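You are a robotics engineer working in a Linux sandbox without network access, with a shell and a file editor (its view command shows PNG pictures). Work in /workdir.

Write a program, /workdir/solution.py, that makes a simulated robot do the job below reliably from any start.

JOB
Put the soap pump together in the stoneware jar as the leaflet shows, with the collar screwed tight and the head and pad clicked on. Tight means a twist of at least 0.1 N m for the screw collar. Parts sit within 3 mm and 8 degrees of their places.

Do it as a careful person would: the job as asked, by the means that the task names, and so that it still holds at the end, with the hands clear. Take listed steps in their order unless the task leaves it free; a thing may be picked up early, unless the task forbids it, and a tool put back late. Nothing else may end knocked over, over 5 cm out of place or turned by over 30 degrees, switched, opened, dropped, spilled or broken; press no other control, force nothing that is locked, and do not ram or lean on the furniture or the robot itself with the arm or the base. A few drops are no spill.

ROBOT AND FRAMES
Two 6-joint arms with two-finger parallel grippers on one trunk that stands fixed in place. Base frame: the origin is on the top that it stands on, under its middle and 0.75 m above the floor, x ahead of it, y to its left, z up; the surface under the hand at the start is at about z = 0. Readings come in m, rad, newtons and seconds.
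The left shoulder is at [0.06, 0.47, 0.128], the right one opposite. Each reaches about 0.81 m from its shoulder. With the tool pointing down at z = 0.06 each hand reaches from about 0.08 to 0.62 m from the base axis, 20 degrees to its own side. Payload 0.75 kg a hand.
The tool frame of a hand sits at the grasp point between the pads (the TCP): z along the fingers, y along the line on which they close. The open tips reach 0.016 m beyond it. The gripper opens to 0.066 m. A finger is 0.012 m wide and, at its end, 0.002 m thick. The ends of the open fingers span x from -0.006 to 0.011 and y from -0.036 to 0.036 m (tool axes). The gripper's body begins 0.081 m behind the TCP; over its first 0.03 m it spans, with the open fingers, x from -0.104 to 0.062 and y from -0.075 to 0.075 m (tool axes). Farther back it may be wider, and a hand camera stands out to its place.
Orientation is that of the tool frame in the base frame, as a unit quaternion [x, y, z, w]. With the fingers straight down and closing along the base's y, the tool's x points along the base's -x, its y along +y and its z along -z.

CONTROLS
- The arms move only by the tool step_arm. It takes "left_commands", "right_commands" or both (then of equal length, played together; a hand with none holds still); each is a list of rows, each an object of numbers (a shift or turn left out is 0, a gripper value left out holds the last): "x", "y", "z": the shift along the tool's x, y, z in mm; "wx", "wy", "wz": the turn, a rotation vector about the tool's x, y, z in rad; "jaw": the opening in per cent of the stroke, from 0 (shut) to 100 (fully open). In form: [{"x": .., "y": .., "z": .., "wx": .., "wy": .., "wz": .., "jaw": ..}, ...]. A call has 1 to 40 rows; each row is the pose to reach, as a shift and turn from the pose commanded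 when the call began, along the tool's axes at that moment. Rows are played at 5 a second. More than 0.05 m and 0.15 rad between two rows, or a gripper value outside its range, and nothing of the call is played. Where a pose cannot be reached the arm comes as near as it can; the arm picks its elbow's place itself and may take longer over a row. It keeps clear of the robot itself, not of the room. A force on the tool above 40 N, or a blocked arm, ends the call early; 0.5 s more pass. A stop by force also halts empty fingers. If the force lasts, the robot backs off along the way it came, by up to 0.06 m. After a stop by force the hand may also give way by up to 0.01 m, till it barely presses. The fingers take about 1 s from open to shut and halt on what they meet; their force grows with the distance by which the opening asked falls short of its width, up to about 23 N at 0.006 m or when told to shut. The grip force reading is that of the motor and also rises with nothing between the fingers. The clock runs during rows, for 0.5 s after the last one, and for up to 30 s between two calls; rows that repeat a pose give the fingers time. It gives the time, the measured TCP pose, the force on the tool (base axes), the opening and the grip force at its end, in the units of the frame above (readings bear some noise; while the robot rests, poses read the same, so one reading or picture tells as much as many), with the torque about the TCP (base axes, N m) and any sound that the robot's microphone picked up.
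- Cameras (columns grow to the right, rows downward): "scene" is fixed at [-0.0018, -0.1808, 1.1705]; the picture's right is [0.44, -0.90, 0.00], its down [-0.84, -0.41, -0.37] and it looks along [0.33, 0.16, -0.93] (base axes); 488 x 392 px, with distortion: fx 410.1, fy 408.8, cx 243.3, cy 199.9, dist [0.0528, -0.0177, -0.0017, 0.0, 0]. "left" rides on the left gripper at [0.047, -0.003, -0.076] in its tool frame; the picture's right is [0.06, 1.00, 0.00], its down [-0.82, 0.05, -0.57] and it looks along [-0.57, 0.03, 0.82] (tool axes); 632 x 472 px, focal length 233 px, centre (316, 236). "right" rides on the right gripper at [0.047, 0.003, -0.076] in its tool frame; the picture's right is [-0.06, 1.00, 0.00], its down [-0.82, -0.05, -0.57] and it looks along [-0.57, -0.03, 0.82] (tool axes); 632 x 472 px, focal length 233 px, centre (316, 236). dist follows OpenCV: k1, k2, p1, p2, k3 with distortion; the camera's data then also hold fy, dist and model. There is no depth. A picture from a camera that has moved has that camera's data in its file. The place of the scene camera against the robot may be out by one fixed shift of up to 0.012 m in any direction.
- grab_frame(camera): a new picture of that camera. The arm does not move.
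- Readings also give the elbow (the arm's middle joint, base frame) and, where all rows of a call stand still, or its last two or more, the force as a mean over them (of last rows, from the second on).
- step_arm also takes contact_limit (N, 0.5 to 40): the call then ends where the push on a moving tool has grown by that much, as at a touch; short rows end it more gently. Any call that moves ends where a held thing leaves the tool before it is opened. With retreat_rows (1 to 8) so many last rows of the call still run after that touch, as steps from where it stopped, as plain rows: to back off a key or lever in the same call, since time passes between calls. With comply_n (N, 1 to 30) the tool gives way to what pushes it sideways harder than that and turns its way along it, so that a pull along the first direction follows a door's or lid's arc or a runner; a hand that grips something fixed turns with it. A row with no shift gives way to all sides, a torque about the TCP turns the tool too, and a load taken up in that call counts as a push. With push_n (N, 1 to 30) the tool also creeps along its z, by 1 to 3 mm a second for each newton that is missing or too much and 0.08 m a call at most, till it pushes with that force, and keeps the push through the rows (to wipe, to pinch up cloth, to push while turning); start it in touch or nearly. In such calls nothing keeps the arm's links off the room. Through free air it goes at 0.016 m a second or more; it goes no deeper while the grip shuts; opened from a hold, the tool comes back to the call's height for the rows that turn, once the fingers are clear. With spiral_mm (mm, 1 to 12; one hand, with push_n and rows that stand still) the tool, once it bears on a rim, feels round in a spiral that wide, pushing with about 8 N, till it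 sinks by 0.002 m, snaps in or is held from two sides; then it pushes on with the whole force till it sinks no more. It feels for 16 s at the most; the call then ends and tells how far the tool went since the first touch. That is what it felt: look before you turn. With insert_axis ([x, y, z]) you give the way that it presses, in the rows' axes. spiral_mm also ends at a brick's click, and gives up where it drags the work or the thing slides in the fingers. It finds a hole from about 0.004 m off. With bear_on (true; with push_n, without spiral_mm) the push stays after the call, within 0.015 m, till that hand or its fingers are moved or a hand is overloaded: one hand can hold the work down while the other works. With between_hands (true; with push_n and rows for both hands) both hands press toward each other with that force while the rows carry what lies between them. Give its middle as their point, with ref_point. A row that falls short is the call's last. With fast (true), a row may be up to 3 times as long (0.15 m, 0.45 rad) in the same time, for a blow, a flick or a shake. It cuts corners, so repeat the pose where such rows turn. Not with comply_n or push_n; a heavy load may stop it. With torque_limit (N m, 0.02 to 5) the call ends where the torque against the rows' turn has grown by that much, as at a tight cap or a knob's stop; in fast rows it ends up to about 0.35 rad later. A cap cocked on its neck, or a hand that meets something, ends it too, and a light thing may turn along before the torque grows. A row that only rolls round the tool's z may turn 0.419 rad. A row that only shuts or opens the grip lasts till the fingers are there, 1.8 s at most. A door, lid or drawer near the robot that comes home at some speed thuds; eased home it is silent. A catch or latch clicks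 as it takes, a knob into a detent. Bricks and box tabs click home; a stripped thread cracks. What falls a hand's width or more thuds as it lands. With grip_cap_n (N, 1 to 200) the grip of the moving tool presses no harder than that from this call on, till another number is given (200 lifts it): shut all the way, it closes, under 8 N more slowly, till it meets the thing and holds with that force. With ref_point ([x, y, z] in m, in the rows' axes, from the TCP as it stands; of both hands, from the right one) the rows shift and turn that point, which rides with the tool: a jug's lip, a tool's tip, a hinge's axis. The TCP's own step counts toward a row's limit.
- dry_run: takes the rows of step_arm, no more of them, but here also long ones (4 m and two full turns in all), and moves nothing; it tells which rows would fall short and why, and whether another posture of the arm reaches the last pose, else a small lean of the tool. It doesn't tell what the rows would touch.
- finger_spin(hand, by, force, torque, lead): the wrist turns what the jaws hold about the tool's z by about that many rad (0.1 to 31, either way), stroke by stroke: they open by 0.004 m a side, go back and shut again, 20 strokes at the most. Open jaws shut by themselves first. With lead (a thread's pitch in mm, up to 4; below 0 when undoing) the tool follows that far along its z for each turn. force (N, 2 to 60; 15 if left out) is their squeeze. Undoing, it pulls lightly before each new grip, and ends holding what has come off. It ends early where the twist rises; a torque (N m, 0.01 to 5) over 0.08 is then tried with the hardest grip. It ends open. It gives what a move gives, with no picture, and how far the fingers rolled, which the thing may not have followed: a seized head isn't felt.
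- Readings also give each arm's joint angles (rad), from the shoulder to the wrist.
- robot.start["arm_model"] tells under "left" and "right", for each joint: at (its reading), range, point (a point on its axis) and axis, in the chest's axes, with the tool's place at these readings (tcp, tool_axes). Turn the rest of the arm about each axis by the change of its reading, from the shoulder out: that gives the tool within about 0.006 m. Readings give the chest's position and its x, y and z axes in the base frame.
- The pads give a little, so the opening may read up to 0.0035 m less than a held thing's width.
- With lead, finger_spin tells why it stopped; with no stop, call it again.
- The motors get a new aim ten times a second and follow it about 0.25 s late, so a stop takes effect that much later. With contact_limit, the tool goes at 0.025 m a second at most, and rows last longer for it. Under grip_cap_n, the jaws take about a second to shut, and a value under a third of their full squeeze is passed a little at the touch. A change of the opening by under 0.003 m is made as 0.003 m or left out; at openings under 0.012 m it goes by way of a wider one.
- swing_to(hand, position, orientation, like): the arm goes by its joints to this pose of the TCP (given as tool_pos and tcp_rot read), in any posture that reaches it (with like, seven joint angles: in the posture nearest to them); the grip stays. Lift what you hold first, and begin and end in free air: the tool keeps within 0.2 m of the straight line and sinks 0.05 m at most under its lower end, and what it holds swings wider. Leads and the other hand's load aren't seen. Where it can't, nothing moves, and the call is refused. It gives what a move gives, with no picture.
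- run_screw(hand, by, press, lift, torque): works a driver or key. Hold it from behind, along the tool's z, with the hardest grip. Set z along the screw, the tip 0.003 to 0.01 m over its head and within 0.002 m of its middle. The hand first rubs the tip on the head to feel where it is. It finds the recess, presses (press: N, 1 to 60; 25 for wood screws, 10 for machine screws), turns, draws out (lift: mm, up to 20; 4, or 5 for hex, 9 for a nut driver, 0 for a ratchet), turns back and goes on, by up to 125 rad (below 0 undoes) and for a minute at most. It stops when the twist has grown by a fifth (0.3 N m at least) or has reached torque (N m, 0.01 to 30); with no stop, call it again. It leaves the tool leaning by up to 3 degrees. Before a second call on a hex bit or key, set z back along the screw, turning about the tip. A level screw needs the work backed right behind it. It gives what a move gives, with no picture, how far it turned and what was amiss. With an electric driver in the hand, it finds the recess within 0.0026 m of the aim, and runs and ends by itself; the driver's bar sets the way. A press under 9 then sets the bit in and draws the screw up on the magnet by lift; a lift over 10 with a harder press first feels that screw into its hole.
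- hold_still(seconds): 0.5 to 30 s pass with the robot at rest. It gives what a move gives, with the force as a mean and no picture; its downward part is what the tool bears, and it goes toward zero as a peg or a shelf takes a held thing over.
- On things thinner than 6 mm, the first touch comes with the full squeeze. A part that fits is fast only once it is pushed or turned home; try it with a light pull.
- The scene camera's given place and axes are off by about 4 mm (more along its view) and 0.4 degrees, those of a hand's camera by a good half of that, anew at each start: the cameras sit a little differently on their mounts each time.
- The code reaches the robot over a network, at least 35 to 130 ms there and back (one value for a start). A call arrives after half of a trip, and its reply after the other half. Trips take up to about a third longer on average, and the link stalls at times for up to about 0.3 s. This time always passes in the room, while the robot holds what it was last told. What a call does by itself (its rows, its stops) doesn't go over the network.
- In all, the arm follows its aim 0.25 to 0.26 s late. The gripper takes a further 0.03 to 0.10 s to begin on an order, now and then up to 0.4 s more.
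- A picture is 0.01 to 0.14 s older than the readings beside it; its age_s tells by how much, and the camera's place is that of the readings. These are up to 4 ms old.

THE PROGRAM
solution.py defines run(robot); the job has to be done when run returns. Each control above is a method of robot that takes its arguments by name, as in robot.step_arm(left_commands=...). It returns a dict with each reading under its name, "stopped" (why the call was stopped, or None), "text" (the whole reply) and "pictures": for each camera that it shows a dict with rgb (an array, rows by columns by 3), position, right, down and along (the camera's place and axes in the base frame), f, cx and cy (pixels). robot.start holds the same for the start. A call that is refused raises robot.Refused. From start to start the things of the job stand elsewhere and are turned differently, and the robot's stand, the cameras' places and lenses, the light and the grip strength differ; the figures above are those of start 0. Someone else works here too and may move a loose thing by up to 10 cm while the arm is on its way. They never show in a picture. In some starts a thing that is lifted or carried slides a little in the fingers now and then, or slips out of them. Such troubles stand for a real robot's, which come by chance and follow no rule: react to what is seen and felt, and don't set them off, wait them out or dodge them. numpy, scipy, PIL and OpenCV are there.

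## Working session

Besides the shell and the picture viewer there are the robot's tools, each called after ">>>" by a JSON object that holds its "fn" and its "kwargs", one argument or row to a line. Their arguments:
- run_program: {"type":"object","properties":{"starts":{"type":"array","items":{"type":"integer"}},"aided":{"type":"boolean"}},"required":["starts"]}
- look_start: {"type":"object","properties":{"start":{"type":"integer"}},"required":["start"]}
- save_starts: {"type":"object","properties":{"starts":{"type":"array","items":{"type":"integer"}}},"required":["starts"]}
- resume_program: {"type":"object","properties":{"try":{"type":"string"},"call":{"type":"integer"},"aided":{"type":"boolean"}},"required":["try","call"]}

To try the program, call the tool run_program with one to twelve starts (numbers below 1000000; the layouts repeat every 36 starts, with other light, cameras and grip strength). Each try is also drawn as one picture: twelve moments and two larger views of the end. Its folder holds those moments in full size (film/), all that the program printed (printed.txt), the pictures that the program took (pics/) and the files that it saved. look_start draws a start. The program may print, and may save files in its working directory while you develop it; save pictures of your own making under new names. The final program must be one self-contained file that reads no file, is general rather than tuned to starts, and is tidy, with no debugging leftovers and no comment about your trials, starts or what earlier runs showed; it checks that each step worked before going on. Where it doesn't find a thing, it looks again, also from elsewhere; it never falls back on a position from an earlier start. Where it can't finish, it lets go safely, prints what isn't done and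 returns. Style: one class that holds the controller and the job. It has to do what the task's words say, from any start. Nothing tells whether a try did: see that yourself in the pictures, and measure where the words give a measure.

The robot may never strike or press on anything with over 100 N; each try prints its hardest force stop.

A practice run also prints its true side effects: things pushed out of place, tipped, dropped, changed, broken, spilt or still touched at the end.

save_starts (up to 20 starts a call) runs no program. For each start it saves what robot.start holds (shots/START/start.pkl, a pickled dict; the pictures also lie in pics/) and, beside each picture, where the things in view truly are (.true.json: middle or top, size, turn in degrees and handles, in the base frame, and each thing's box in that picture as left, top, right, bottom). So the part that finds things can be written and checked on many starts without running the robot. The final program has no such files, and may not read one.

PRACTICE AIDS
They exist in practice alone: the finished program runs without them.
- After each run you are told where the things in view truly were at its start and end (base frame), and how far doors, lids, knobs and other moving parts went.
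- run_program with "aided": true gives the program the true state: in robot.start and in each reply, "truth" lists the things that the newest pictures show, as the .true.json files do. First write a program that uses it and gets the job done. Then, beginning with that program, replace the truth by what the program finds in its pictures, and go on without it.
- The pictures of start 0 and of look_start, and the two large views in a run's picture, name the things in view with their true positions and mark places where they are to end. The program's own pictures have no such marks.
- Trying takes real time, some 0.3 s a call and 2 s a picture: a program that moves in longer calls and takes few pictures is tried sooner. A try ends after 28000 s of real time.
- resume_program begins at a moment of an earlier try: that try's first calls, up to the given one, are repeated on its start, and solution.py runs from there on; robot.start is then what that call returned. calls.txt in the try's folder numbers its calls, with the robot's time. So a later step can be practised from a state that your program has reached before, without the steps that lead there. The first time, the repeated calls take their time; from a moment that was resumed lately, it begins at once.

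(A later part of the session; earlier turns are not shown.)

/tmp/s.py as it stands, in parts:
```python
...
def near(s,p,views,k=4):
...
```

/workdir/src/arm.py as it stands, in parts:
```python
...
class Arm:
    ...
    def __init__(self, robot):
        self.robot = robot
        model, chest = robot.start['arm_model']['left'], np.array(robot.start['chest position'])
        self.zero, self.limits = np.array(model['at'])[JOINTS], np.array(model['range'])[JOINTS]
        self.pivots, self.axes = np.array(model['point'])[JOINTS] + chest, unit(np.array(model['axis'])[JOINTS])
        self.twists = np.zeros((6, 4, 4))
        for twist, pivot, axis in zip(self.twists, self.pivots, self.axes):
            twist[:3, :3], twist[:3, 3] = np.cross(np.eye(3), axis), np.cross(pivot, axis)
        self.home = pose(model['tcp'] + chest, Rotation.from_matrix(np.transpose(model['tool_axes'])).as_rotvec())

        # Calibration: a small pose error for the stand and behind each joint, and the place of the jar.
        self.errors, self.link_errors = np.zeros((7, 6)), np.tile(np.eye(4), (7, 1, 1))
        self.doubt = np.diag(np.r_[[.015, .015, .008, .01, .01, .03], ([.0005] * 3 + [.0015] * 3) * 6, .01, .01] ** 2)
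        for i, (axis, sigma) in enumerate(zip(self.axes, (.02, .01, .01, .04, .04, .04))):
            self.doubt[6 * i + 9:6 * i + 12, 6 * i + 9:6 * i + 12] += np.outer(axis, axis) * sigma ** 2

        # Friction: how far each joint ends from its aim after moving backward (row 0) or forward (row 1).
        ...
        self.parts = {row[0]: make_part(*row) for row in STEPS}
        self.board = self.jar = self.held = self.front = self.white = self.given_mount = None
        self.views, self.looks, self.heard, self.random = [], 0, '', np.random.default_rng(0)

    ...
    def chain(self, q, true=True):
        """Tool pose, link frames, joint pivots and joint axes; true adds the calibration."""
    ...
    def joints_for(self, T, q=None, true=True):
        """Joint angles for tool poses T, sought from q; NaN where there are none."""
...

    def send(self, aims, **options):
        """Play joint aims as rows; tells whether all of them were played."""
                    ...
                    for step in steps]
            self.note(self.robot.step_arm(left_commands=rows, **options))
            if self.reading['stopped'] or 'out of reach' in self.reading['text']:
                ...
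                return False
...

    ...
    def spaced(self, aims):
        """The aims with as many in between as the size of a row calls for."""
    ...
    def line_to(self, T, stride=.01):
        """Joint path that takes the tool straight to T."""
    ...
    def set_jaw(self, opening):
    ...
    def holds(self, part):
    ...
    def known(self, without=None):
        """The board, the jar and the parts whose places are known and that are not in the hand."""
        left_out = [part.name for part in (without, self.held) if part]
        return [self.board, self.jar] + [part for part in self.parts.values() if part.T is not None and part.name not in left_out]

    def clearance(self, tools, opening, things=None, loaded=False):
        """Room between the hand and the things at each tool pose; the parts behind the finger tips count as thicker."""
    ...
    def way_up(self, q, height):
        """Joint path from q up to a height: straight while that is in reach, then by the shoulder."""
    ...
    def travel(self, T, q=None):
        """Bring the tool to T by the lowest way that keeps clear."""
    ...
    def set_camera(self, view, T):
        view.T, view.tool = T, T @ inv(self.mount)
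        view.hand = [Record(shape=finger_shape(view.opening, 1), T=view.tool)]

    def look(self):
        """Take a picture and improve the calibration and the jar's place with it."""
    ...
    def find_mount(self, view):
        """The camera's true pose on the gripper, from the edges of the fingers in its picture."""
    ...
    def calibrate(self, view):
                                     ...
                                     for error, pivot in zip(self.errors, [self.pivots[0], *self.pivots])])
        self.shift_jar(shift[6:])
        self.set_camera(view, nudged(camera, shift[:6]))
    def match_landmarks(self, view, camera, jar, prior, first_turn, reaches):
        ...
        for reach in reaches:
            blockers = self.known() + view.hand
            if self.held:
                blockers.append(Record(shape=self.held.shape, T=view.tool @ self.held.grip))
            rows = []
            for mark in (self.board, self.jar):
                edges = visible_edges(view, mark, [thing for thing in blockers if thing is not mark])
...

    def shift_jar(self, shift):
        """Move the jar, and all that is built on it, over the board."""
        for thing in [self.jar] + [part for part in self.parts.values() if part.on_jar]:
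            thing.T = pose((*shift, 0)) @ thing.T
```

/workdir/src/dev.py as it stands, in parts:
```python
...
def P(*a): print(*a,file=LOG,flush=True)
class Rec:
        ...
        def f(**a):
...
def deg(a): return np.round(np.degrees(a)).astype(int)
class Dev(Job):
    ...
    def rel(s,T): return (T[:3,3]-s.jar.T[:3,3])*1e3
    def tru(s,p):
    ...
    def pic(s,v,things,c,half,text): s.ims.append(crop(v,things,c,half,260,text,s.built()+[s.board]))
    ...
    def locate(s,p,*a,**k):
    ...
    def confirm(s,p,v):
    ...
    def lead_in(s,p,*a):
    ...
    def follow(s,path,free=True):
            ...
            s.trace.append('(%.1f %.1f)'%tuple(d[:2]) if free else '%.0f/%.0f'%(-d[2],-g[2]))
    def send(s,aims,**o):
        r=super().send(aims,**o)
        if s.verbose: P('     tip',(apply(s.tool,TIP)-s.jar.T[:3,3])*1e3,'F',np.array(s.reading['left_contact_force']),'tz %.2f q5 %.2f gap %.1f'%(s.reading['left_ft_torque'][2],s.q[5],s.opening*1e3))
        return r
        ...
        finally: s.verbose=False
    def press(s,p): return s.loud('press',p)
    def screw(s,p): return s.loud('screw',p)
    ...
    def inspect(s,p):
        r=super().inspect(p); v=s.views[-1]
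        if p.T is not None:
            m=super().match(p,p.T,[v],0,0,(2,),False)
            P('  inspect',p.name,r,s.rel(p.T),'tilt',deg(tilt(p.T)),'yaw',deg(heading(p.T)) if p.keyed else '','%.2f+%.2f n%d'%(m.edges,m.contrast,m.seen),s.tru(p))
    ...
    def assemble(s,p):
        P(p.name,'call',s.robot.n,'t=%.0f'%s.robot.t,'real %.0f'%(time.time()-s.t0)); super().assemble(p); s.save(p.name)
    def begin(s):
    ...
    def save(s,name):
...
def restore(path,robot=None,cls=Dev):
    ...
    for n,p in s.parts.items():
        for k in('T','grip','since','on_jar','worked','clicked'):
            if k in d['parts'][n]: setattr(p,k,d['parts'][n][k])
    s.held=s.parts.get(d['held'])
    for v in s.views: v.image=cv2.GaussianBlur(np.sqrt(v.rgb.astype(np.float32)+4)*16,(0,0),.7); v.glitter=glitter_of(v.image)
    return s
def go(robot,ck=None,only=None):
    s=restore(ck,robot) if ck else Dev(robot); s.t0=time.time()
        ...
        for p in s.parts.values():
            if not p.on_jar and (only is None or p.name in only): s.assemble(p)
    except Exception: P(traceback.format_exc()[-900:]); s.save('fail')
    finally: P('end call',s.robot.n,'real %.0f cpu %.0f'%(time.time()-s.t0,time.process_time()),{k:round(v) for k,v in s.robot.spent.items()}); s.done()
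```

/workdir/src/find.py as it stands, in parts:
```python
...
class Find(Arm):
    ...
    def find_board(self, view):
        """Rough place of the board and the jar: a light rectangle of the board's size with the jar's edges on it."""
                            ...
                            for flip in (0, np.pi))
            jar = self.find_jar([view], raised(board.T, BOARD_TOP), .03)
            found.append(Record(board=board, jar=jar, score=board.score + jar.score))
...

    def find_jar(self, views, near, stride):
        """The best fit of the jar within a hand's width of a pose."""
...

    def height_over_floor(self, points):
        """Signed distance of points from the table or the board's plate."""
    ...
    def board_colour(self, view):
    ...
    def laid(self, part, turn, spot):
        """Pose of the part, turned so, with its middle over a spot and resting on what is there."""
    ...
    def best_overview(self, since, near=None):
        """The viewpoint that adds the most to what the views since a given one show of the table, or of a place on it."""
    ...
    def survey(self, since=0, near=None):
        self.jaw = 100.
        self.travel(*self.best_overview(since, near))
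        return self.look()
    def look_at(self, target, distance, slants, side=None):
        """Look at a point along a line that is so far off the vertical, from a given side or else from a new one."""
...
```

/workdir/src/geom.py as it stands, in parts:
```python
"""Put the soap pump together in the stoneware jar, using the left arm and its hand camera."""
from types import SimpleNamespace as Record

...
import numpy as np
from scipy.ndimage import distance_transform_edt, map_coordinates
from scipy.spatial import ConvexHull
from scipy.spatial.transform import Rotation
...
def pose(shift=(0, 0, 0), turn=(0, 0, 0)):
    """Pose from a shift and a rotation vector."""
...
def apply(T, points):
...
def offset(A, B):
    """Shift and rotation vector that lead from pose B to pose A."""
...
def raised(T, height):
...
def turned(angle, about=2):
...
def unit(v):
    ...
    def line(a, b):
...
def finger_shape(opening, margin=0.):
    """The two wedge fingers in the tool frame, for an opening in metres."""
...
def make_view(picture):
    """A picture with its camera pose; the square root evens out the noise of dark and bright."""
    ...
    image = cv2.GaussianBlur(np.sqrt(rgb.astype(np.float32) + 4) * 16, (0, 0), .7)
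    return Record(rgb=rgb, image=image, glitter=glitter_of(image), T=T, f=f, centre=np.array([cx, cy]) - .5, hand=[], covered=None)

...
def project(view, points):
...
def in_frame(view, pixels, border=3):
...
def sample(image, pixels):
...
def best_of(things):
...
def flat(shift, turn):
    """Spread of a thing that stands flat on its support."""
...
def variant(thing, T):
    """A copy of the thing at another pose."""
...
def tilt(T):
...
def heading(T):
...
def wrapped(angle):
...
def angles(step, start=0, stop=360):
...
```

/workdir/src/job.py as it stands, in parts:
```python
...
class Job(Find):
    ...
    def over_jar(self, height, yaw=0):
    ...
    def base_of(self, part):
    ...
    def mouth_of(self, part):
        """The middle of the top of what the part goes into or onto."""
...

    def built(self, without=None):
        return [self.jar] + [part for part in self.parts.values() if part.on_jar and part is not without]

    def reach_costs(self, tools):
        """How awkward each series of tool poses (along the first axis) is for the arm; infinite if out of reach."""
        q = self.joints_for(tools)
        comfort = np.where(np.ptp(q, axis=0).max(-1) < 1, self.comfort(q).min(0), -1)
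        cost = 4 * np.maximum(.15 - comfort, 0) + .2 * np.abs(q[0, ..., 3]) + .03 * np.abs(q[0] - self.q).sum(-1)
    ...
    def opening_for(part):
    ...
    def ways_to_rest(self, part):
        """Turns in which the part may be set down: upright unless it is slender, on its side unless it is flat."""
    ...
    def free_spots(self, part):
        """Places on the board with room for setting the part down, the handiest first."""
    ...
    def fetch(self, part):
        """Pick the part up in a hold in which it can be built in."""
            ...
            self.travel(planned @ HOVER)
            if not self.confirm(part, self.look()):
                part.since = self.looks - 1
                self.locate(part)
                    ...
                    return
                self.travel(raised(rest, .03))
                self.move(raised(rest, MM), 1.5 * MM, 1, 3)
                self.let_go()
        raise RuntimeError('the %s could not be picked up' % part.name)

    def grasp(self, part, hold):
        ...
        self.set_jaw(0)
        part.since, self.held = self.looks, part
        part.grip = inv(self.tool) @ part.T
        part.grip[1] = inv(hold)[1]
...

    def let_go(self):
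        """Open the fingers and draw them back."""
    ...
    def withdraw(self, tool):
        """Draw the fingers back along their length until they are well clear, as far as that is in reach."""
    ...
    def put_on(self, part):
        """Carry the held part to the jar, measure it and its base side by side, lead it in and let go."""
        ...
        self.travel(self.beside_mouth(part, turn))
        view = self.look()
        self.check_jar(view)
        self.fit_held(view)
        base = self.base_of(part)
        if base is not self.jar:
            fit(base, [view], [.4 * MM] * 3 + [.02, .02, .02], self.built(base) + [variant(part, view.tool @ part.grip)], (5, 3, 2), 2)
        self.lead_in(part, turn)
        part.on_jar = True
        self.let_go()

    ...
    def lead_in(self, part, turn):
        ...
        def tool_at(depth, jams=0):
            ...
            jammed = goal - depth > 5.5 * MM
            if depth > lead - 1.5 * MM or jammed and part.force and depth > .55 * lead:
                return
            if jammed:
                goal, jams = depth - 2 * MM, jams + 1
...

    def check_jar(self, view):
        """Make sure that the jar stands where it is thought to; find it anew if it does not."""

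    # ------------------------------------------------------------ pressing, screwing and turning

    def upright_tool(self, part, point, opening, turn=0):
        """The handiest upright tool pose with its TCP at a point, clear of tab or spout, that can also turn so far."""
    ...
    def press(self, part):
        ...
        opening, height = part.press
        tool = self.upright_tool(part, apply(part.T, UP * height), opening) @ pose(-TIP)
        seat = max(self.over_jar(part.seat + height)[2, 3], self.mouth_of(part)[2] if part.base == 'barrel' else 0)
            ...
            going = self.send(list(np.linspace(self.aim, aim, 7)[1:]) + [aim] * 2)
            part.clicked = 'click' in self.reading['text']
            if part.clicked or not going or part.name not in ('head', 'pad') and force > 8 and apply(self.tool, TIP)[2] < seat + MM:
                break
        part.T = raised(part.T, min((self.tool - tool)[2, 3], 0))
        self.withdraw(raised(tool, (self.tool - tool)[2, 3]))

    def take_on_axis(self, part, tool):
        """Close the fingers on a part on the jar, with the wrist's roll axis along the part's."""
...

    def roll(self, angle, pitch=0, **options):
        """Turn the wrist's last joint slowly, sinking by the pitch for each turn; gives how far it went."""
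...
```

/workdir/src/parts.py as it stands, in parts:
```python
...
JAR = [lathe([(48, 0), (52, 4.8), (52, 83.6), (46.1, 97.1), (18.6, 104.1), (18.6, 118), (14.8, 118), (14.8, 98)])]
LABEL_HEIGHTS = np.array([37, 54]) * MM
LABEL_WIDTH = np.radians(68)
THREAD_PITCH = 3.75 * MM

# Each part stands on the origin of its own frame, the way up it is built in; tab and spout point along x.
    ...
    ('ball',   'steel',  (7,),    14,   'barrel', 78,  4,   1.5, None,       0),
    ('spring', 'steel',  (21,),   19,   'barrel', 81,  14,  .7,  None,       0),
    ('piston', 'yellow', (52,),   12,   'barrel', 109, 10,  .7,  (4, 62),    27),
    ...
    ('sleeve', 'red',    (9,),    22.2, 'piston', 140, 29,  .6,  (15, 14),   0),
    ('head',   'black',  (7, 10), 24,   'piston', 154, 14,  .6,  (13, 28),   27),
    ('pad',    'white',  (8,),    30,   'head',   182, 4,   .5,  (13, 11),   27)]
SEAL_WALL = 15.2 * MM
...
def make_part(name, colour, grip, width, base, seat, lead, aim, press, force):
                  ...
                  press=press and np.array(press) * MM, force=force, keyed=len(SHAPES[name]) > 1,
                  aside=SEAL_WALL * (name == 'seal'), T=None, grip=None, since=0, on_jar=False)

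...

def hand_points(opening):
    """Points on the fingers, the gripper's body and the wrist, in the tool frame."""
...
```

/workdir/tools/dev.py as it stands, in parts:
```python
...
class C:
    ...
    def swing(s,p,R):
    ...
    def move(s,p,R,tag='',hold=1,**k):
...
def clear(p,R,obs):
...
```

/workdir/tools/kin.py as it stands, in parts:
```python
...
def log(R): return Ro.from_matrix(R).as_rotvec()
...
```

View /tmp/b.png

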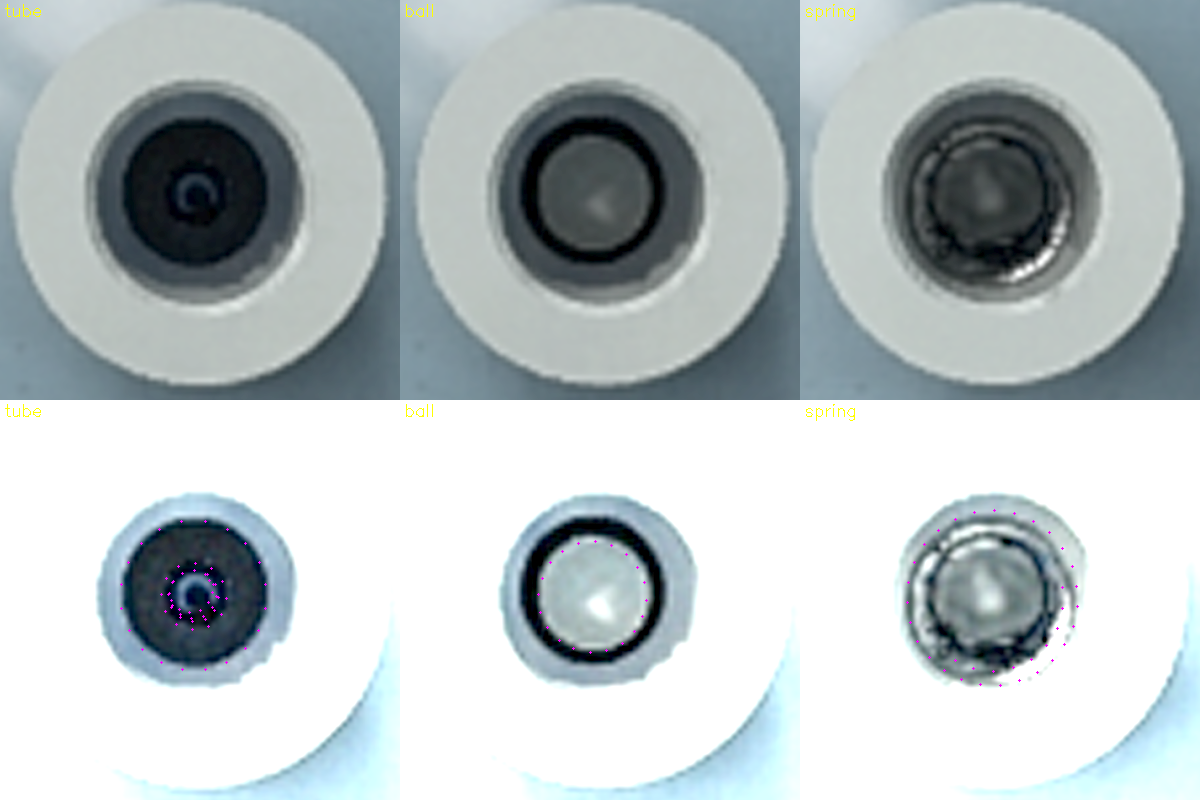

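```bash
cd /workdir; cp -r src /tmp/src_023; python - <<'E'
import re
def sub(path,a,b,cnt=1):
    t=open(path).read(); assert a in t,(path,a); open(path,'w').write(t.replace(a,b,cnt))
def cut(path,start,end,new):
    t=open(path).read(); i=t.index(start); j=t.index(end,i) if end else len(t); open(path,'w').write(t[:i]+new+t[j:])
G,Pp,A,F,J=['src/%s.py'%n for n in('geom','parts','arm','find','job')]
sub(G,"from scipy.ndimage import distance_transform_edt, map_coordinates\n","")
sub(Pp,"""LABEL_HEIGHTS = np.array([37, 54]) * MM
LABEL_WIDTH = np.radians(68)
THREAD_PITCH = 3.75 * MM
""","""JAR_RADIUS = 52 * MM
THREAD_PITCH = 3.75 * MM
TIGHT_TWIST = .13
""")
sub(Pp,"14,  .7,  None,       0)","14,  .7,  (15, 28),   0)")
sub(Pp,"154, 14,  .6,","154, 2.5, .6,")
sub(Pp,"182, 4,   .5,","182, 1.5, .5,")
sub(Pp,"""aside=SEAL_WALL * (name == 'seal'), T=None, grip=None, since=0, on_jar=False)""",
"""aside=SEAL_WALL * (name == 'seal'), sunk=name in ('tube', 'ball', 'spring'), snaps=name in ('head', 'pad'),
                  T=None, grip=None, since=0, on_jar=False, pressed=0, fast=False)""")
sub(Pp,"def hand_points(opening):",'''def label_pattern():
    """The word on the jar's wall, with a margin: one column for each degree, one row for each mm from 60 down to 31."""
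    letters = []
    for letter in 'SOAP':
        drawn = cv2.putText(np.zeros((120, 120), np.uint8), letter, (10, 100), cv2.FONT_HERSHEY_SIMPLEX, 3.5, 255, 14)
        x, y, width, height = cv2.boundingRect(drawn)
        letters.append(np.pad(cv2.resize(drawn[y:y + height, x:x + width], (16, 16), interpolation=cv2.INTER_AREA), ((7, 7), (1, 0))))
    return cv2.GaussianBlur(np.pad(np.hstack(letters), ((0, 0), (5, 6))).astype(np.float32), (0, 0), 1)


def hand_points(opening):''')
sub(A,"self.board = self.jar = self.held = self.front = self.white = self.given_mount = None\n        self.views, self.looks, self.heard, self.random = [], 0, '', np.random.default_rng(0)",
"self.board = self.jar = self.held = self.front = self.bore = self.white = self.given_mount = None\n        self.views, self.looks, self.random = [], 0, np.random.default_rng(0)")
sub(A,"def send(self, aims, **options):","def send(self, aims):")
sub(A,"left_commands=rows, **options))","left_commands=rows))")
sub(A,'''    def shift_jar(self, shift):
        """Move the jar, and all that is built on it, over the board."""
        for thing in [self.jar] + [part for part in self.parts.values() if part.on_jar]:
            thing.T = pose((*shift, 0)) @ thing.T''','''    def built(self, without=None):
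        return [self.jar] + [part for part in self.parts.values() if part.on_jar and part is not without]

    def shift_jar(self, shift):
        """Move the jar and all that is built on it."""
        for thing in self.built():
            thing.T = pose(shift) @ thing.T''')
sub(A,"self.shift_jar(shift[6:])","self.shift_jar((*shift[6:], 0))")
cut(J,"    def built(self","    def reach_costs","")
cut(F,"    def find_jar(","    def height_over_floor",'''    def find_jar(self, views, near, board):
        """The best fit of the jar, standing on the board or beside it, within a hand's width of a place."""
        places = near[:2] + np.mgrid[-.12:.121:.03, -.12:.121:.03].reshape(2, -1).T
        on_board = (np.abs((places - board[:2, 3]) @ board[:2, :2]) < BOARD_HALF).all(1)
        return best_of(fit(variant(JAR, pose((*place, height))), views, flat(.03, 1e-5), views[0].load, (16, 8, 4, 2)[2 * (len(views[0].hand) == 0):], 5)
                       for place, height in zip(places, on_board * BOARD_TOP))

    def check_jar(self, view):
        """Make sure that the jar stands where it is thought to; if it does not, find it anew and break off the step."""
        things = [fit(variant(thing, thing.T), [view], flat(MM, 1e-5), self.known(thing) + view.load, (3,)) for thing in self.built()]
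        seen = sum(thing.seen for thing in things)
        if seen < 40 or sum(thing.score * thing.seen for thing in things) > .28 * seen:
            return
        for _ in range(6):
            found = self.find_jar([self.survey(view.number, self.jar.T)], self.jar.T[:3, 3], self.board.T)
            if found.score > .42 and found.seen > 50:
                shift = (found.T - self.jar.T)[:3, 3]
                self.shift_jar(shift)
                self.doubt[42:, 42:] += np.eye(2) * MM ** 2
                self.front = self.front if np.linalg.norm(shift) < 5 * MM else None
                raise RuntimeError('the jar had to be found again')
        raise RuntimeError('the jar is not to be seen')

    def read_label(self, view):
        """Bearing of the middle of the label on the jar's wall, and how well the view shows it there."""
        pattern, bearings = label_pattern(), angles(1, -39, 399)
        out = np.c_[np.cos(bearings), np.sin(bearings), 0 * bearings]
        wall = self.jar.T[:3, 3] + out * JAR_RADIUS + UP * np.arange(60, 30, -1)[:, None, None] * MM
        pixels = project(view, wall)
        facing = ((unit(view.T[:3, 3] - wall) * out).sum(-1) > .15) & in_frame(view, pixels)
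        pale = np.log(sample(view.image, pixels)[..., 0])
        pale = (pale - pale[[0, 1, 2, -3, -2, -1]].mean(0)) * facing
        match = cv2.matchTemplate(pale + self.random.normal(0, .005, pale.shape).astype(np.float32), pattern, cv2.TM_CCOEFF_NORMED)[0]
        match *= np.convolve(facing.all(0), np.ones(pattern.shape[1]), 'valid') > pattern.shape[1] - 8
        return Record(bearing=np.radians(match.argmax()), score=match.max())

    def find_front(self):
        """Find the side of the jar that bears the label, looking first from the robot's side."""
        for side in np.radians([180, 140, 220, 100, 260, 60, 300, 0]):
            out = np.array([np.cos(side), np.sin(side), 0])
            label = self.read_label(self.look_at(self.jar.T[:3, 3] + out * JAR_RADIUS + UP * .045, .1, (.8, .95), out[:2]))
            if label.score > .55:
                self.front = label.bearing
                return
        raise RuntimeError('the label of the jar was not found')

    def bore_profile(self, view):
        """Lightness of rings down in the barrel's bore, against that of its flange."""
        around = np.c_[np.cos(angles(10)), np.sin(angles(10)), 0 * angles(10)]
        barrel = self.parts['barrel']
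        rings = [around * radius * MM + UP * (barrel.height - depth * MM) for radius, depth in [*((r, 25) for r in range(2, 10)), (14.5, 0)]]
        light = np.log(sample(view.image, project(view, apply(barrel.T, np.array(rings))))).mean((1, 2))
        return light[:-1] - light[-1]

''')
sub(F,"fit(variant(JAR, pose((*place, height))), views, flat(.03, 1e-5), views[0].load, (16, 8, 4, 2)[2 * (len(views[0].hand) == 0):], 5)","fit(Record(shape=JAR, T=pose((*place, height))), [view], flat(.03, 1e-5), view.load, reaches, 5)")
sub(F,"def find_jar(self, views, near, board):","def find_jar(self, view, near, board, reaches=(8, 4, 2)):")
sub(F,"self.find_jar([self.survey(view.number, self.jar.T)], self.jar.T[:3, 3], self.board.T)","self.find_jar(self.survey(view.number, self.jar.T), self.jar.T[:3, 3], self.board.T, (16, 8, 4, 2))")
sub(F,"jar = self.find_jar([view], raised(board.T, BOARD_TOP), .03)","jar = self.find_jar(view, board.T[:3, 3], board.T)")
sub(G,"hand=[], covered=None)","hand=[], load=[], covered=None)")
sub(A,"""        view.hand = [Record(shape=finger_shape(view.opening, 1), T=view.tool)]
""","""        view.hand = [Record(shape=finger_shape(view.opening, 1), T=view.tool)]
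        view.load = [Record(shape=self.held.shape, T=view.tool @ self.held.grip)] if self.held else []
""")
sub(A,"""            blockers = self.known() + view.hand
            if self.held:
                blockers.append(Record(shape=self.held.shape, T=view.tool @ self.held.grip))
            rows = []
""","""            blockers, rows = self.known() + view.hand + view.load, []
""")
sub(A,"""        left_out = [part.name for part in (without, self.held) if part]
        return [self.board, self.jar] + [part for part in self.parts.values() if part.T is not None and part.name not in left_out]""",
"""        left_out = [thing.name for thing in (without, self.held) if thing]
        return [thing for thing in (self.board, self.jar, *self.parts.values()) if thing.T is not None and thing.name not in left_out]""")
sub(F,"""        self.jaw = 100.
        self.travel(*self.best_overview(since, near))""","""        self.jaw = 0. if self.held else 100.
        self.travel(*self.best_overview(since, near))""")
sub(F,"""        self.jaw = 100.
        for distance in""","""        self.jaw = 0. if self.held else 100.
        for distance in""")
# ---- job
sub(J,"""            if not self.confirm(part, self.look()):
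                part.since""","""            view = self.look()
            self.check_jar(view)
            if not self.confirm(part, view):
                part.since""")
sub(J,"""                self.travel(raised(rest, .03))
                self.move(raised(rest, MM), 1.5 * MM, 1, 3)
                self.let_go()
""","""                self.set_down(rest)
""")
sub(J,"""    def let_go(self):""","""    def set_down(self, tool):
        self.travel(raised(tool, .03))
        self.move(raised(tool, MM), 1.5 * MM, 1, 3)
        self.let_go()

    def put_away(self):
        \"\"\"Set the held part down on a free place of the board, in whichever way its hold allows.\"\"\"
        part = self.held
        for spot in self.free_spots(part):
            tools = np.array([self.laid(part, turn @ turned(spin), spot) for turn in self.ways_to_rest(part)
                              for spin in angles(360 if part.keyed else 30)]) @ inv(part.grip)
            costs = self.reach_costs(np.array([raised(tools, .03), tools])) + (np.pi - tilt(tools)) ** 2
            costs[self.clearance(tools, self.opening_for(part)) < -MM] = np.inf
            if np.isfinite(costs.min()):
                return self.set_down(tools[costs.argmin()])
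        raise RuntimeError('there is no place for the %s' % part.name)

    def let_go(self):""")
sub(J,"part.since, self.held = self.looks, part\n","part.since, part.on_jar, self.held = self.looks, False, part\n")
sub(J,"""        self.lead_in(part, turn)
        part.on_jar = True
""","""        self.lead_in(part, turn)
        part.on_jar, part.pressed = True, 0
""")
sub(J,"""            if depth > lead - 1.5 * MM or jammed and part.force and depth > .55 * lead:
                return
""","""            if depth > lead - 1.5 * MM or jammed and part.force and depth > .55 * lead:
                return self.shove(part, tool_at) if part.snaps else None
""")
cut(J,"    def check_jar(self","    # ------------------------------------------------------------ pressing",'''    def shove(self, part, tool_at):
        """Push the held part into its fit, making up for the give of the joints so that it stays in line."""
        for _ in range(22):
            depth = (self.mouth_of(part) - (self.tool @ part.grip)[:3, 3])[2]
            aim = self.aim + self.joints_for(tool_at(depth + 3.5 * MM), self.q) - self.q
            going = np.isfinite(aim).all() and self.send([(self.aim + aim) / 2, aim, aim])
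            part.fast = 'click' in self.reading['text']
            if part.fast or not going or self.reading['left_contact_force'][2] > 30:
                break
        self.relax()

    def relax(self):
        """Stop pushing where the hand is."""
        self.send(self.spaced([self.q - self.lag.mean(0)]) + [self.q - self.lag.mean(0)])

''')
cut(J,"    def upright_tool(","    def press(",'''    def upright_tool(self, part, point, turn=0):
        """The handiest upright tool pose with its TCP at a point that can also turn so far.

        The fingers keep clear of a tab or spout, and close along the slope of a part that sits askew."""
        yaws = angles(15)
        if part.keyed or tilt(part.T) > .05:
            across = heading(part.T) if part.keyed else np.arctan2(part.T[0, 2], -part.T[1, 2])
            yaws = across + np.r_[-.4, 0, .4, np.pi - .4, np.pi, np.pi + .4]
        tools = np.array([[pose(point + UP * height) @ turned(yaw) @ TOOL_DOWN for yaw in yaws] for height in (.02, 0)])
        costs = self.reach_costs(tools)
        costs[np.abs(np.nan_to_num(self.joints_for(tools[1]))[:, 5] + turn) > self.limits[5, 1] - .1] = np.inf
        if np.isinf(costs.min()):
            raise RuntimeError('the %s is out of reach' % part.name)
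        return tools[1, costs.argmin()]

''')
sub(J,"self.upright_tool(part, apply(part.T, UP * height), opening) @ pose(-TIP)","self.upright_tool(part, apply(part.T, UP * height)) @ pose(-TIP)")
sub(J,"""            part.clicked = 'click' in self.reading['text']
            if part.clicked or not going or part.name not in ('head', 'pad') and force > 8 and apply(self.tool, TIP)[2] < seat + MM:
                break
        part.T = raised(part.T, min((self.tool - tool)[2, 3], 0))
""","""            part.fast |= 'click' in self.reading['text']
            if not going or (part.fast if part.snaps else force > 8 and apply(self.tool, TIP)[2] < seat + MM):
                break
        part.T, part.pressed = raised(part.T, min((self.tool - tool)[2, 3], 0)), part.pressed + 1
""")
cut(J,"    def roll(",None,'''    def rolling(self, way, pitch=0):
        """Aim at which the wrist's last joint just begins to turn one way, and its change for each rad, sinking by a pitch."""
        sinking = self.joints_for(raised(self.tool, -pitch / 2 / np.pi), self.q) - self.q
        return self.q - np.r_[self.lag.mean(0)[:5], self.lag[int(way > 0), 5]], sinking + (0, 0, 0, 0, 0, way)

    def screw(self, part):
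        """Turn the collar down in strokes of small steps, until the twist has clearly risen over that of running free."""
        opening, free = self.opening_for(part) + 4 * MM, []
        self.jaw = opening / FULL_OPENING * 100
        for stroke in range(4):
            q = self.joints_for(self.upright_tool(part, np.r_[self.jar.T[:2, 3], part.T[2, 3] + .014 + TIP[2]]))
            q[5] = 2.6
            if not stroke:
                self.travel(raised(self.chain(q).tool, .055))
                free = [*self.twists_along(.15 * np.arange(1, 5))]
            q[5] = 2.4
            self.follow([q] if stroke else self.line_to(self.chain(q).tool))
            self.take_on_axis(part, self.chain(q).tool)
            rest, step = self.rolling(-1, THREAD_PITCH)
            angle, tight = 0, 0
            while angle < 4.6 + tight and tight < 2:
                more = .05 if tight else .3 if part.T[2, 3] > self.over_jar(part.seat + 2.2 * MM)[2, 3] else .12
                angle, part.T = angle + more, raised(part.T, -more * THREAD_PITCH / 2 / np.pi)
                twist = self.twist_at(rest + step * angle)
                tight = tight + 1 if twist > np.median(free) + TIGHT_TWIST else 0
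                free += [twist] * (not tight)
            self.relax()
            self.set_jaw(opening)
            if tight:
                part.fast = True
                break
        self.withdraw(self.tool)

    def twist_at(self, aim):
        """Turn on to an aim; gives the torque that then acts against turning clockwise."""
        if not self.send(self.spaced([aim]) + [aim]):
            raise RuntimeError('the wrist was stopped: %s' % self.reading['stopped'])
        return self.reading['left_ft_torque'][2]

    def twists_along(self, turns):
        rest, step = self.rolling(-1)
        return [self.twist_at(rest + step * turn) for turn in turns]

    def turn_to_front(self, part):
        """Take the sleeve or the head from above and turn it to the jar's front."""
        angle, opening = wrapped(self.front - heading(part.T)), self.opening_for(part)
        tool = self.upright_tool(part, apply(part.T, UP * (min(part.height, .028) - .009 + TIP[2])), angle)
        self.jaw = opening / FULL_OPENING * 100
        self.travel(raised(tool, max(self.mouth_of(part)[2], apply(part.T, UP * part.height)[2]) + .01 - apply(tool, TIP)[2]))
        self.take_on_axis(part, tool)
        start, (rest, step) = self.q[5], self.rolling(np.sign(angle))
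        self.send(self.spaced([rest + step * abs(angle)]) + [rest + step * abs(angle)])
        part.T = part.T @ turned(self.q[5] - start)
        self.relax()
        self.set_jaw(opening)
        self.withdraw(self.tool)

    # ------------------------------------------------------------ checking

    def inspect(self, part):
        """Look at the part on the jar from two sides and note its pose; tells whether it is there."""
        seat = pose(np.r_[self.base_of(part).T[:2, 3], self.over_jar(part.seat)[2, 3]]) @ turned(heading(part.T))
        views = [self.look()]
        views.append(self.look_at(self.mouth_of(part), .04, (0.,)) if part.sunk else self.look_at(apply(seat, UP * part.height), .04, (.6, -.6)))
        self.check_jar(views[1])
        starts = [raised(seat, rise) for rise in np.linspace(0, np.clip((part.T - seat)[2, 3], 0, .06), 4)]
        if part.sunk:
            starts = [raised(seat, (self.mouth_of(part) - seat[:3, 3])[2] - part.height + rise) for rise in (2 * MM, 8 * MM, 14 * MM)]
        lean = min(MM / part.height, .05)
        guess = best_of(self.match(part, T, views, (.5 * MM, .5 * MM, 2.5 * MM), (lean, lean, .1), (6, 3, 2), False) for T in starts)
        shown = guess.edges > .35 and guess.contrast > .12 and guess.edges + guess.contrast > .62
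        if part.sunk and not (shown and apply(guess.T, UP * part.height)[2] > self.mouth_of(part)[2] and part.press is not None):
            bore = self.bore_profile(views[1])
            if not (part.on_jar or np.abs(bore - self.bore).max() > .15):
                return False
            part.T, self.bore = seat, bore
            return True
        if shown:
            part.T = guess.T
        return shown

    def finish(self, part):
        """Do the next thing that the part needs after it is set on the jar; tells whether it needed nothing more."""
        high = part.T[2, 3] - self.over_jar(part.seat)[2, 3] > 2.5 * MM
        if part.keyed and abs(wrapped(self.front - heading(part.T))) > np.radians(4):
            self.turn_to_front(part)
        elif part.name == 'collar' and (high or not part.fast):
            self.screw(part)
        elif part.snaps and not part.fast or not part.snaps and high or part.force and part.pressed < (not part.snaps) + (tilt(part.T) > .07):
            self.press(part)
        else:
            return True
        return False

    # ------------------------------------------------------------ the job

    def begin(self):
        """Find the board and the jar, calibrate the arm by them, and find the parts."""
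        scene = self.find_board(make_view(self.robot.start['pictures']['scene']))
        self.board, self.jar = Record(name='board', shape=BOARD, T=scene.board.T), Record(name='jar', shape=JAR, T=scene.jar.T, height=.118)
        first = make_view(self.robot.start['pictures']['left'])
        self.given_mount, first.opening = inv(self.chain(self.q, False).tool) @ first.T, self.opening
        self.mount = self.find_mount(first)
        self.swing(self.best_overview(0)[1])
        self.white = self.board_colour(self.look())
        for _ in range(6):
            with suppress(RuntimeError):
                self.check_jar(self.survey())
        for part in sorted(self.parts.values(), key=lambda part: part.colour in ('black', 'steel')):
            with suppress(RuntimeError):
                self.locate(part, 4)

    def assemble(self, part):
        """Build one part in, going back as far as need be whenever something goes wrong."""
        for _ in range(8):
            try:
                if part.keyed and self.front is None:
                    self.find_front()
                if part.name == 'tube' and self.bore is None:
                    self.bore = self.bore_profile(self.look_at(self.mouth_of(part), .04, (0.,)))
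                if not part.on_jar and not self.held:
                    self.fetch(part)
                if self.held:
                    self.put_on(part)
                for _ in range(5):
                    if not (self.inspect(part) or self.inspect(part)):
                        part.on_jar, part.fast, part.since = False, False, self.looks - 2
                        self.locate(part)
                        raise RuntimeError('the %s fell off' % part.name)
                    if self.finish(part):
                        return
                raise RuntimeError('the %s is not home' % part.name)
            except (RuntimeError, ValueError, self.robot.Refused) as trouble:
                print('Trying again, as %s.' % trouble)
                with suppress(RuntimeError, ValueError, self.robot.Refused):
                    self.recover(part)
        raise RuntimeError('the %s could not be built in' % part.name)

    def recover(self, part):
        """Get clear after a step went wrong; a part that has left the fingers is sought on the jar first if it was near."""
        self.send([self.aim] * 4)
        if self.held and self.holds(part):
            self.follow(self.way_up(self.q, self.tool[2, 3] + .05))
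            part.tries += 1
            if part.tries % 3 == 0:
                self.put_away()
            return
        lost, self.held = self.held, None
        if lost:
            part.T, part.since = self.tool @ part.grip, self.looks
        if self.opening < self.opening_for(part) and (lost or self.jaw == 0):
            self.set_jaw(max(self.opening + 8 * MM, self.opening_for(part)))
        self.withdraw(self.tool)
        if lost:
            part.on_jar = np.linalg.norm((part.T - self.jar.T)[:2, 3]) < .04 and self.inspect(part)
            if not part.on_jar:
                self.locate(part)

    def leave(self):
        """Set down whatever is in the hand and lift the hand clear."""
        if self.held:
            with suppress(RuntimeError, ValueError):
                self.put_away()
        self.follow(self.way_up(self.q, .3) * 1)

    def run(self):
        todo = list(self.parts.values())
        try:
            self.begin()
            while todo:
                self.assemble(todo[0])
                todo.pop(0)
            print('The soap pump is put together.')
        except (RuntimeError, ValueError, self.robot.Refused) as trouble:
            print('Not done, as %s. Still to be built in: %s.' % (trouble, ', '.join(part.name for part in todo)))
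        with suppress(RuntimeError, ValueError, self.robot.Refused):
            self.leave()
''')
sub(J,"self.way_up(self.q, .3) * 1","self.way_up(self.q, .3)")
sub(Pp,"pressed=0, fast=False)","pressed=0, tries=0, fast=False)")
sub(G,"from types import","from contextlib import suppress\nfrom types import")
# ---- dev
D='src/dev.py'
sub(D,"""    def send(s,aims,**o):
        r=super().send(aims,**o)
        if s.verbose: P(""","""    def twist_at(s,aim):
        v,s.verbose=s.verbose,False; r=super().twist_at(aim); s.verbose=v; s.tw.append('%d/%d'%(r*100,(s.q[5]-aim[5])*1e3)); return r
    tw=[]
    def shove(s,p,f):
        P('  led',' '.join(s.trace)); s.trace.clear(); s.goal=f(0); s.verbose=True
        try: return super().shove(p,f)
        finally: s.verbose=False; s.goal=None; v=s.look(); s.pic(v,[variant(p,v.tool@p.grip),s.base_of(p)],s.mouth_of(p),.035,'shoved')
    goal=None
    def read_label(s,v):
        r=super().read_label(v); P('     label',deg(r.bearing),'%.2f'%r.score); return r
    def bore_profile(s,v):
        r=super().bore_profile(v); P('     bore',np.round(r*100).astype(int),'' if s.bore is None else '%.2f'%np.abs(r-s.bore).max()); return r
    def recover(s,p):
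        P('!! TROUBLE call',s.robot.n,traceback.format_exc().strip().split('\\n')[-1],'<',[l.split()[-1] for l in traceback.format_exc().split('\\n') if l.startswith('  File') and 'dev.py' not in l][1:],s.tru(p)); s.save('trouble%d'%s.robot.n)
        try: return super().recover(p)
        except Exception: P('!! in recover',traceback.format_exc().strip().split('\\n')[-1]); raise
    def send(s,aims):
        r=super().send(aims)
        if s.verbose and s.tw: P('     twist',' '.join(s.tw)); s.tw.clear()
        if s.goal is not None:
            d=offset(s.tool,s.goal); P('     shove',d[:3]*1e3,'turn',np.degrees(d[3:]),'F',np.array(s.reading['left_contact_force']),'T',np.array(s.reading['left_ft_torque']),'lag',np.round((s.q-s.aim)*1e3).astype(int),'gap %.1f'%(s.opening*1e3))
        elif s.verbose and len(aims)>3: P(""")
sub(D,"""        if p.T is not None:
            m=super().match(p,p.T,[v],0,0,(2,),False)""","""        if p.T is not None:
            m=super().match(p,p.T,s.views[-2:],0,0,(2,),False)""")
sub(D,"for k in('T','grip','since','on_jar','worked','clicked'):","for k in('T','grip','since','on_jar','pressed','tries','fast'):")
sub(D,"    s.held=s.parts.get(d['held'])\n","    s.held=s.parts.get(d['held']); s.bore=d.get('bore')\n    for v in s.views: v.load=getattr(v,'load',[])\n")
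sub(D,"""            if not p.on_jar and (only is None or p.name in only): s.assemble(p)
""","""            if (not p.on_jar or p.name==again) and (only is None or p.name in only): s.assemble(p)
        s.leave(); P('ALL DONE')
""")
sub(D,"def go(robot,ck=None,only=None):","def go(robot,ck=None,only=None,again=None):")
sub(D,"""        P(p.name,'call'""","""        P('>>',p.name,'call'""")
E
export OMP_NUM_THREADS=1 OPENBLAS_NUM_THREADS=1; cat > /tmp/l.py <<'E'
import sys; sys.path.insert(0,'/workdir/src')
from dev import *
for ck in('022_start0/ck_begin','022_start0/ck_piston','023_start0/ck_front'):
    s=restore(f'runs/{ck}.pkl'); print(' '.join('%d:%.2f'%(deg(r.bearing),r.score) for r in [Job.read_label(s,v) for v in s.views]))
for n in('tube','ball','spring'):
    s=restore(f'runs/022_start0/ck_{n}.pkl'); s.bore_profile(s.views[-1])
s=restore('runs/022_start0/ck_barrel.pkl')
for v in s.views[:7]:
    t=time.time(); f=s.find_jar(v,s.jar.T[:3,3]+(.045,.075,0),s.board.T,(16,8,4,2)); print(s.rel(f.T),f.score,f.seen,time.time()-t)
E
python /tmp/l.py
```

```text
0:-0.00 0:-0.00 269:0.34 0:0.00 0:0.00 202:0.44 44:0.24
75:0.21 180:0.86 145:0.25 74:0.18 180:0.86 146:0.29 0:0.00 0:-0.00 34:0.32 0:0.00 0:-0.00 225:0.21 213:0.20 0:-0.00 0:0.00 0:-0.00
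34:0.35 0:0.00 0:0.00 224:0.21 217:0.20 0:-0.00 0:0.00 0:-0.00 213:0.30 0:0.00 0:-0.00 0:-0.00 0:-0.00 0:0.00 0:-0.00 178:0.37
     bore [-128 -152 -142 -136 -139 -142 -126  -82] 
     bore [ -59  -64  -67  -68  -79 -133 -134  -88] 
     bore [ -81  -90  -91  -93 -107 -115  -88  -72] 
[ 85.1 161.   -0. ] 0.19975843564074136 96 1.0451838970184326
[ -9.  -24.6  -0. ] 0.19533177045809832 46 0.8156821727752686
[ 54.2 180.3  -7. ] 0.2552983361336818 68 0.8924188613891602
[ 79.9 107.2  -0. ] 0.16585871771318614 61 0.6225011348724365
[0.1 0.4 0. ] 0.5429783775864966 170 0.8839263916015625
[ 0.2  0.4 -0. ] 0.5505505823322321 120 0.9065415859222412
[-0.3  0.  -0. ] 0.4008591915155194 32 1.0230021476745605
```

```bash
cd /workdir; cat > /tmp/ed.py <<'E'
def sub(path,a,b,cnt=1):
    t=open(path).read(); assert a in t,(path,a); open(path,'w').write(t.replace(a,b,cnt))
def cut(path,start,end,new):
    t=open(path).read(); i=t.index(start); j=t.index(end,i) if end else len(t); open(path,'w').write(t[:i]+new+t[j:])
G,Pp,A,F,J,D=['/workdir/src/%s.py'%n for n in('geom','parts','arm','find','job','dev')]
E
cp /tmp/ed.py tools/ed.py; python - <<'E'
import sys; sys.path.insert(0,'tools')
from ed import *
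cut(F,"    def find_jar(","    def check_jar",'''    def find_jar(self, view, near, board, stride):
        """The best fit of the jar, standing on the board or beside it, within a hand's width of a place."""
        places = near[:2] + np.mgrid[-.12:.121:stride, -.12:.121:stride].reshape(2, -1).T
        on_board = (np.abs((places - board[:2, 3]) @ board[:2, :2]) < BOARD_HALF).all(1)
        return best_of(fit(Record(shape=JAR, T=pose((*place, height))), [view], flat(stride, 1e-5), view.load, spacing=5)
                       for place, height in zip(places, on_board * BOARD_TOP))

''')
sub(F,"self.board.T, (16, 8, 4, 2))","self.board.T, .012)")
sub(F,"board.T[:3, 3], board.T)","board.T[:3, 3], board.T, .03)")
sub(F,"found.score > .42 and found.seen > 50","found.score > .38 and found.seen > 50")
E
export OMP_NUM_THREADS=1 OPENBLAS_NUM_THREADS=1; cat > /tmp/l.py <<'E'
import sys; sys.path.insert(0,'/workdir/src')
from dev import *
s=restore('runs/022_start0/ck_barrel.pkl')
for v in s.views[:7]:
    t=time.time(); f=s.find_jar(v,s.jar.T[:3,3]+(.042,.078,0),s.board.T,.012); print(s.rel(f.T),f.score,f.seen,time.time()-t)
for ck in('022_start0/ck_seal','023_start0/ck_guide','023_start0/ck_collar','023_start0/ck_sleeve'):
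    s=restore(f'runs/{ck}.pkl'); v=s.views[-1]
    for sh in(0,.004,.016):
        s.shift_jar((sh,0,0)); things=[fit(variant(thing, thing.T), [v], flat(MM, 1e-5), s.known(thing) + v.load, (3,)) for thing in s.built()]
        n=sum(t.seen for t in things); print(ck,n,'%.2f'%(sum(t.seen*t.score for t in things)/n),end=' | ')
    print()
E
python /tmp/l.py
```

```text
[0.4 0.6 0. ] 0.6028902871459951 119 3.915074110031128
[ 0.  0. -0.] 0.5318618205515017 57 3.258437156677246
[0.1 0.7 0. ] 0.5126728173701175 171 3.6309449672698975
[78.  70.2 -0. ] 0.16943660489182982 21 3.294384717941284
[0.1 0.4 0. ] 0.5463569342950252 170 3.7438929080963135
[ 0.2  0.3 -0. ] 0.5502489604559169 122 3.9087166786193848
[-0.3  0.  -0. ] 0.40697284517554577 32 3.772155284881592
022_start0/ck_seal 481 0.69 | 022_start0/ck_seal 481 0.20 | 022_start0/ck_seal 466 0.12 | 
023_start0/ck_guide 587 0.60 | 023_start0/ck_guide 588 0.25 | 023_start0/ck_guide 510 0.09 | 
023_start0/ck_collar 471 0.61 | 023_start0/ck_collar 470 0.23 | 023_start0/ck_collar 450 0.12 | 
023_start0/ck_sleeve 477 0.65 | 023_start0/ck_sleeve 468 0.16 | 023_start0/ck_sleeve 464 0.11 | 
```

```bash
cd /workdir; python - <<'E'
import sys; sys.path.insert(0,'tools')
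from ed import *
sub(J,"""                part.fast = True
                break
        self.withdraw(self.tool)
""","""                part.fast = True
                break
        self.doubt[42:, 42:] += np.eye(2) * (2 * MM) ** 2
        self.withdraw(self.tool)
""")
sub(F,"> .28 * seen","> .3 * seen")
E
cat > tools/stub.py <<'E'
import sys; sys.path.insert(0,'/workdir/src')
from dev import go
def run(robot): go(robot)
E
cp tools/stub.py solution.py
python -m pyflakes src/*.py 2>/dev/null | grep -v "import \*" | grep -v "may be undefined" | head
```

```text
(no output)
```

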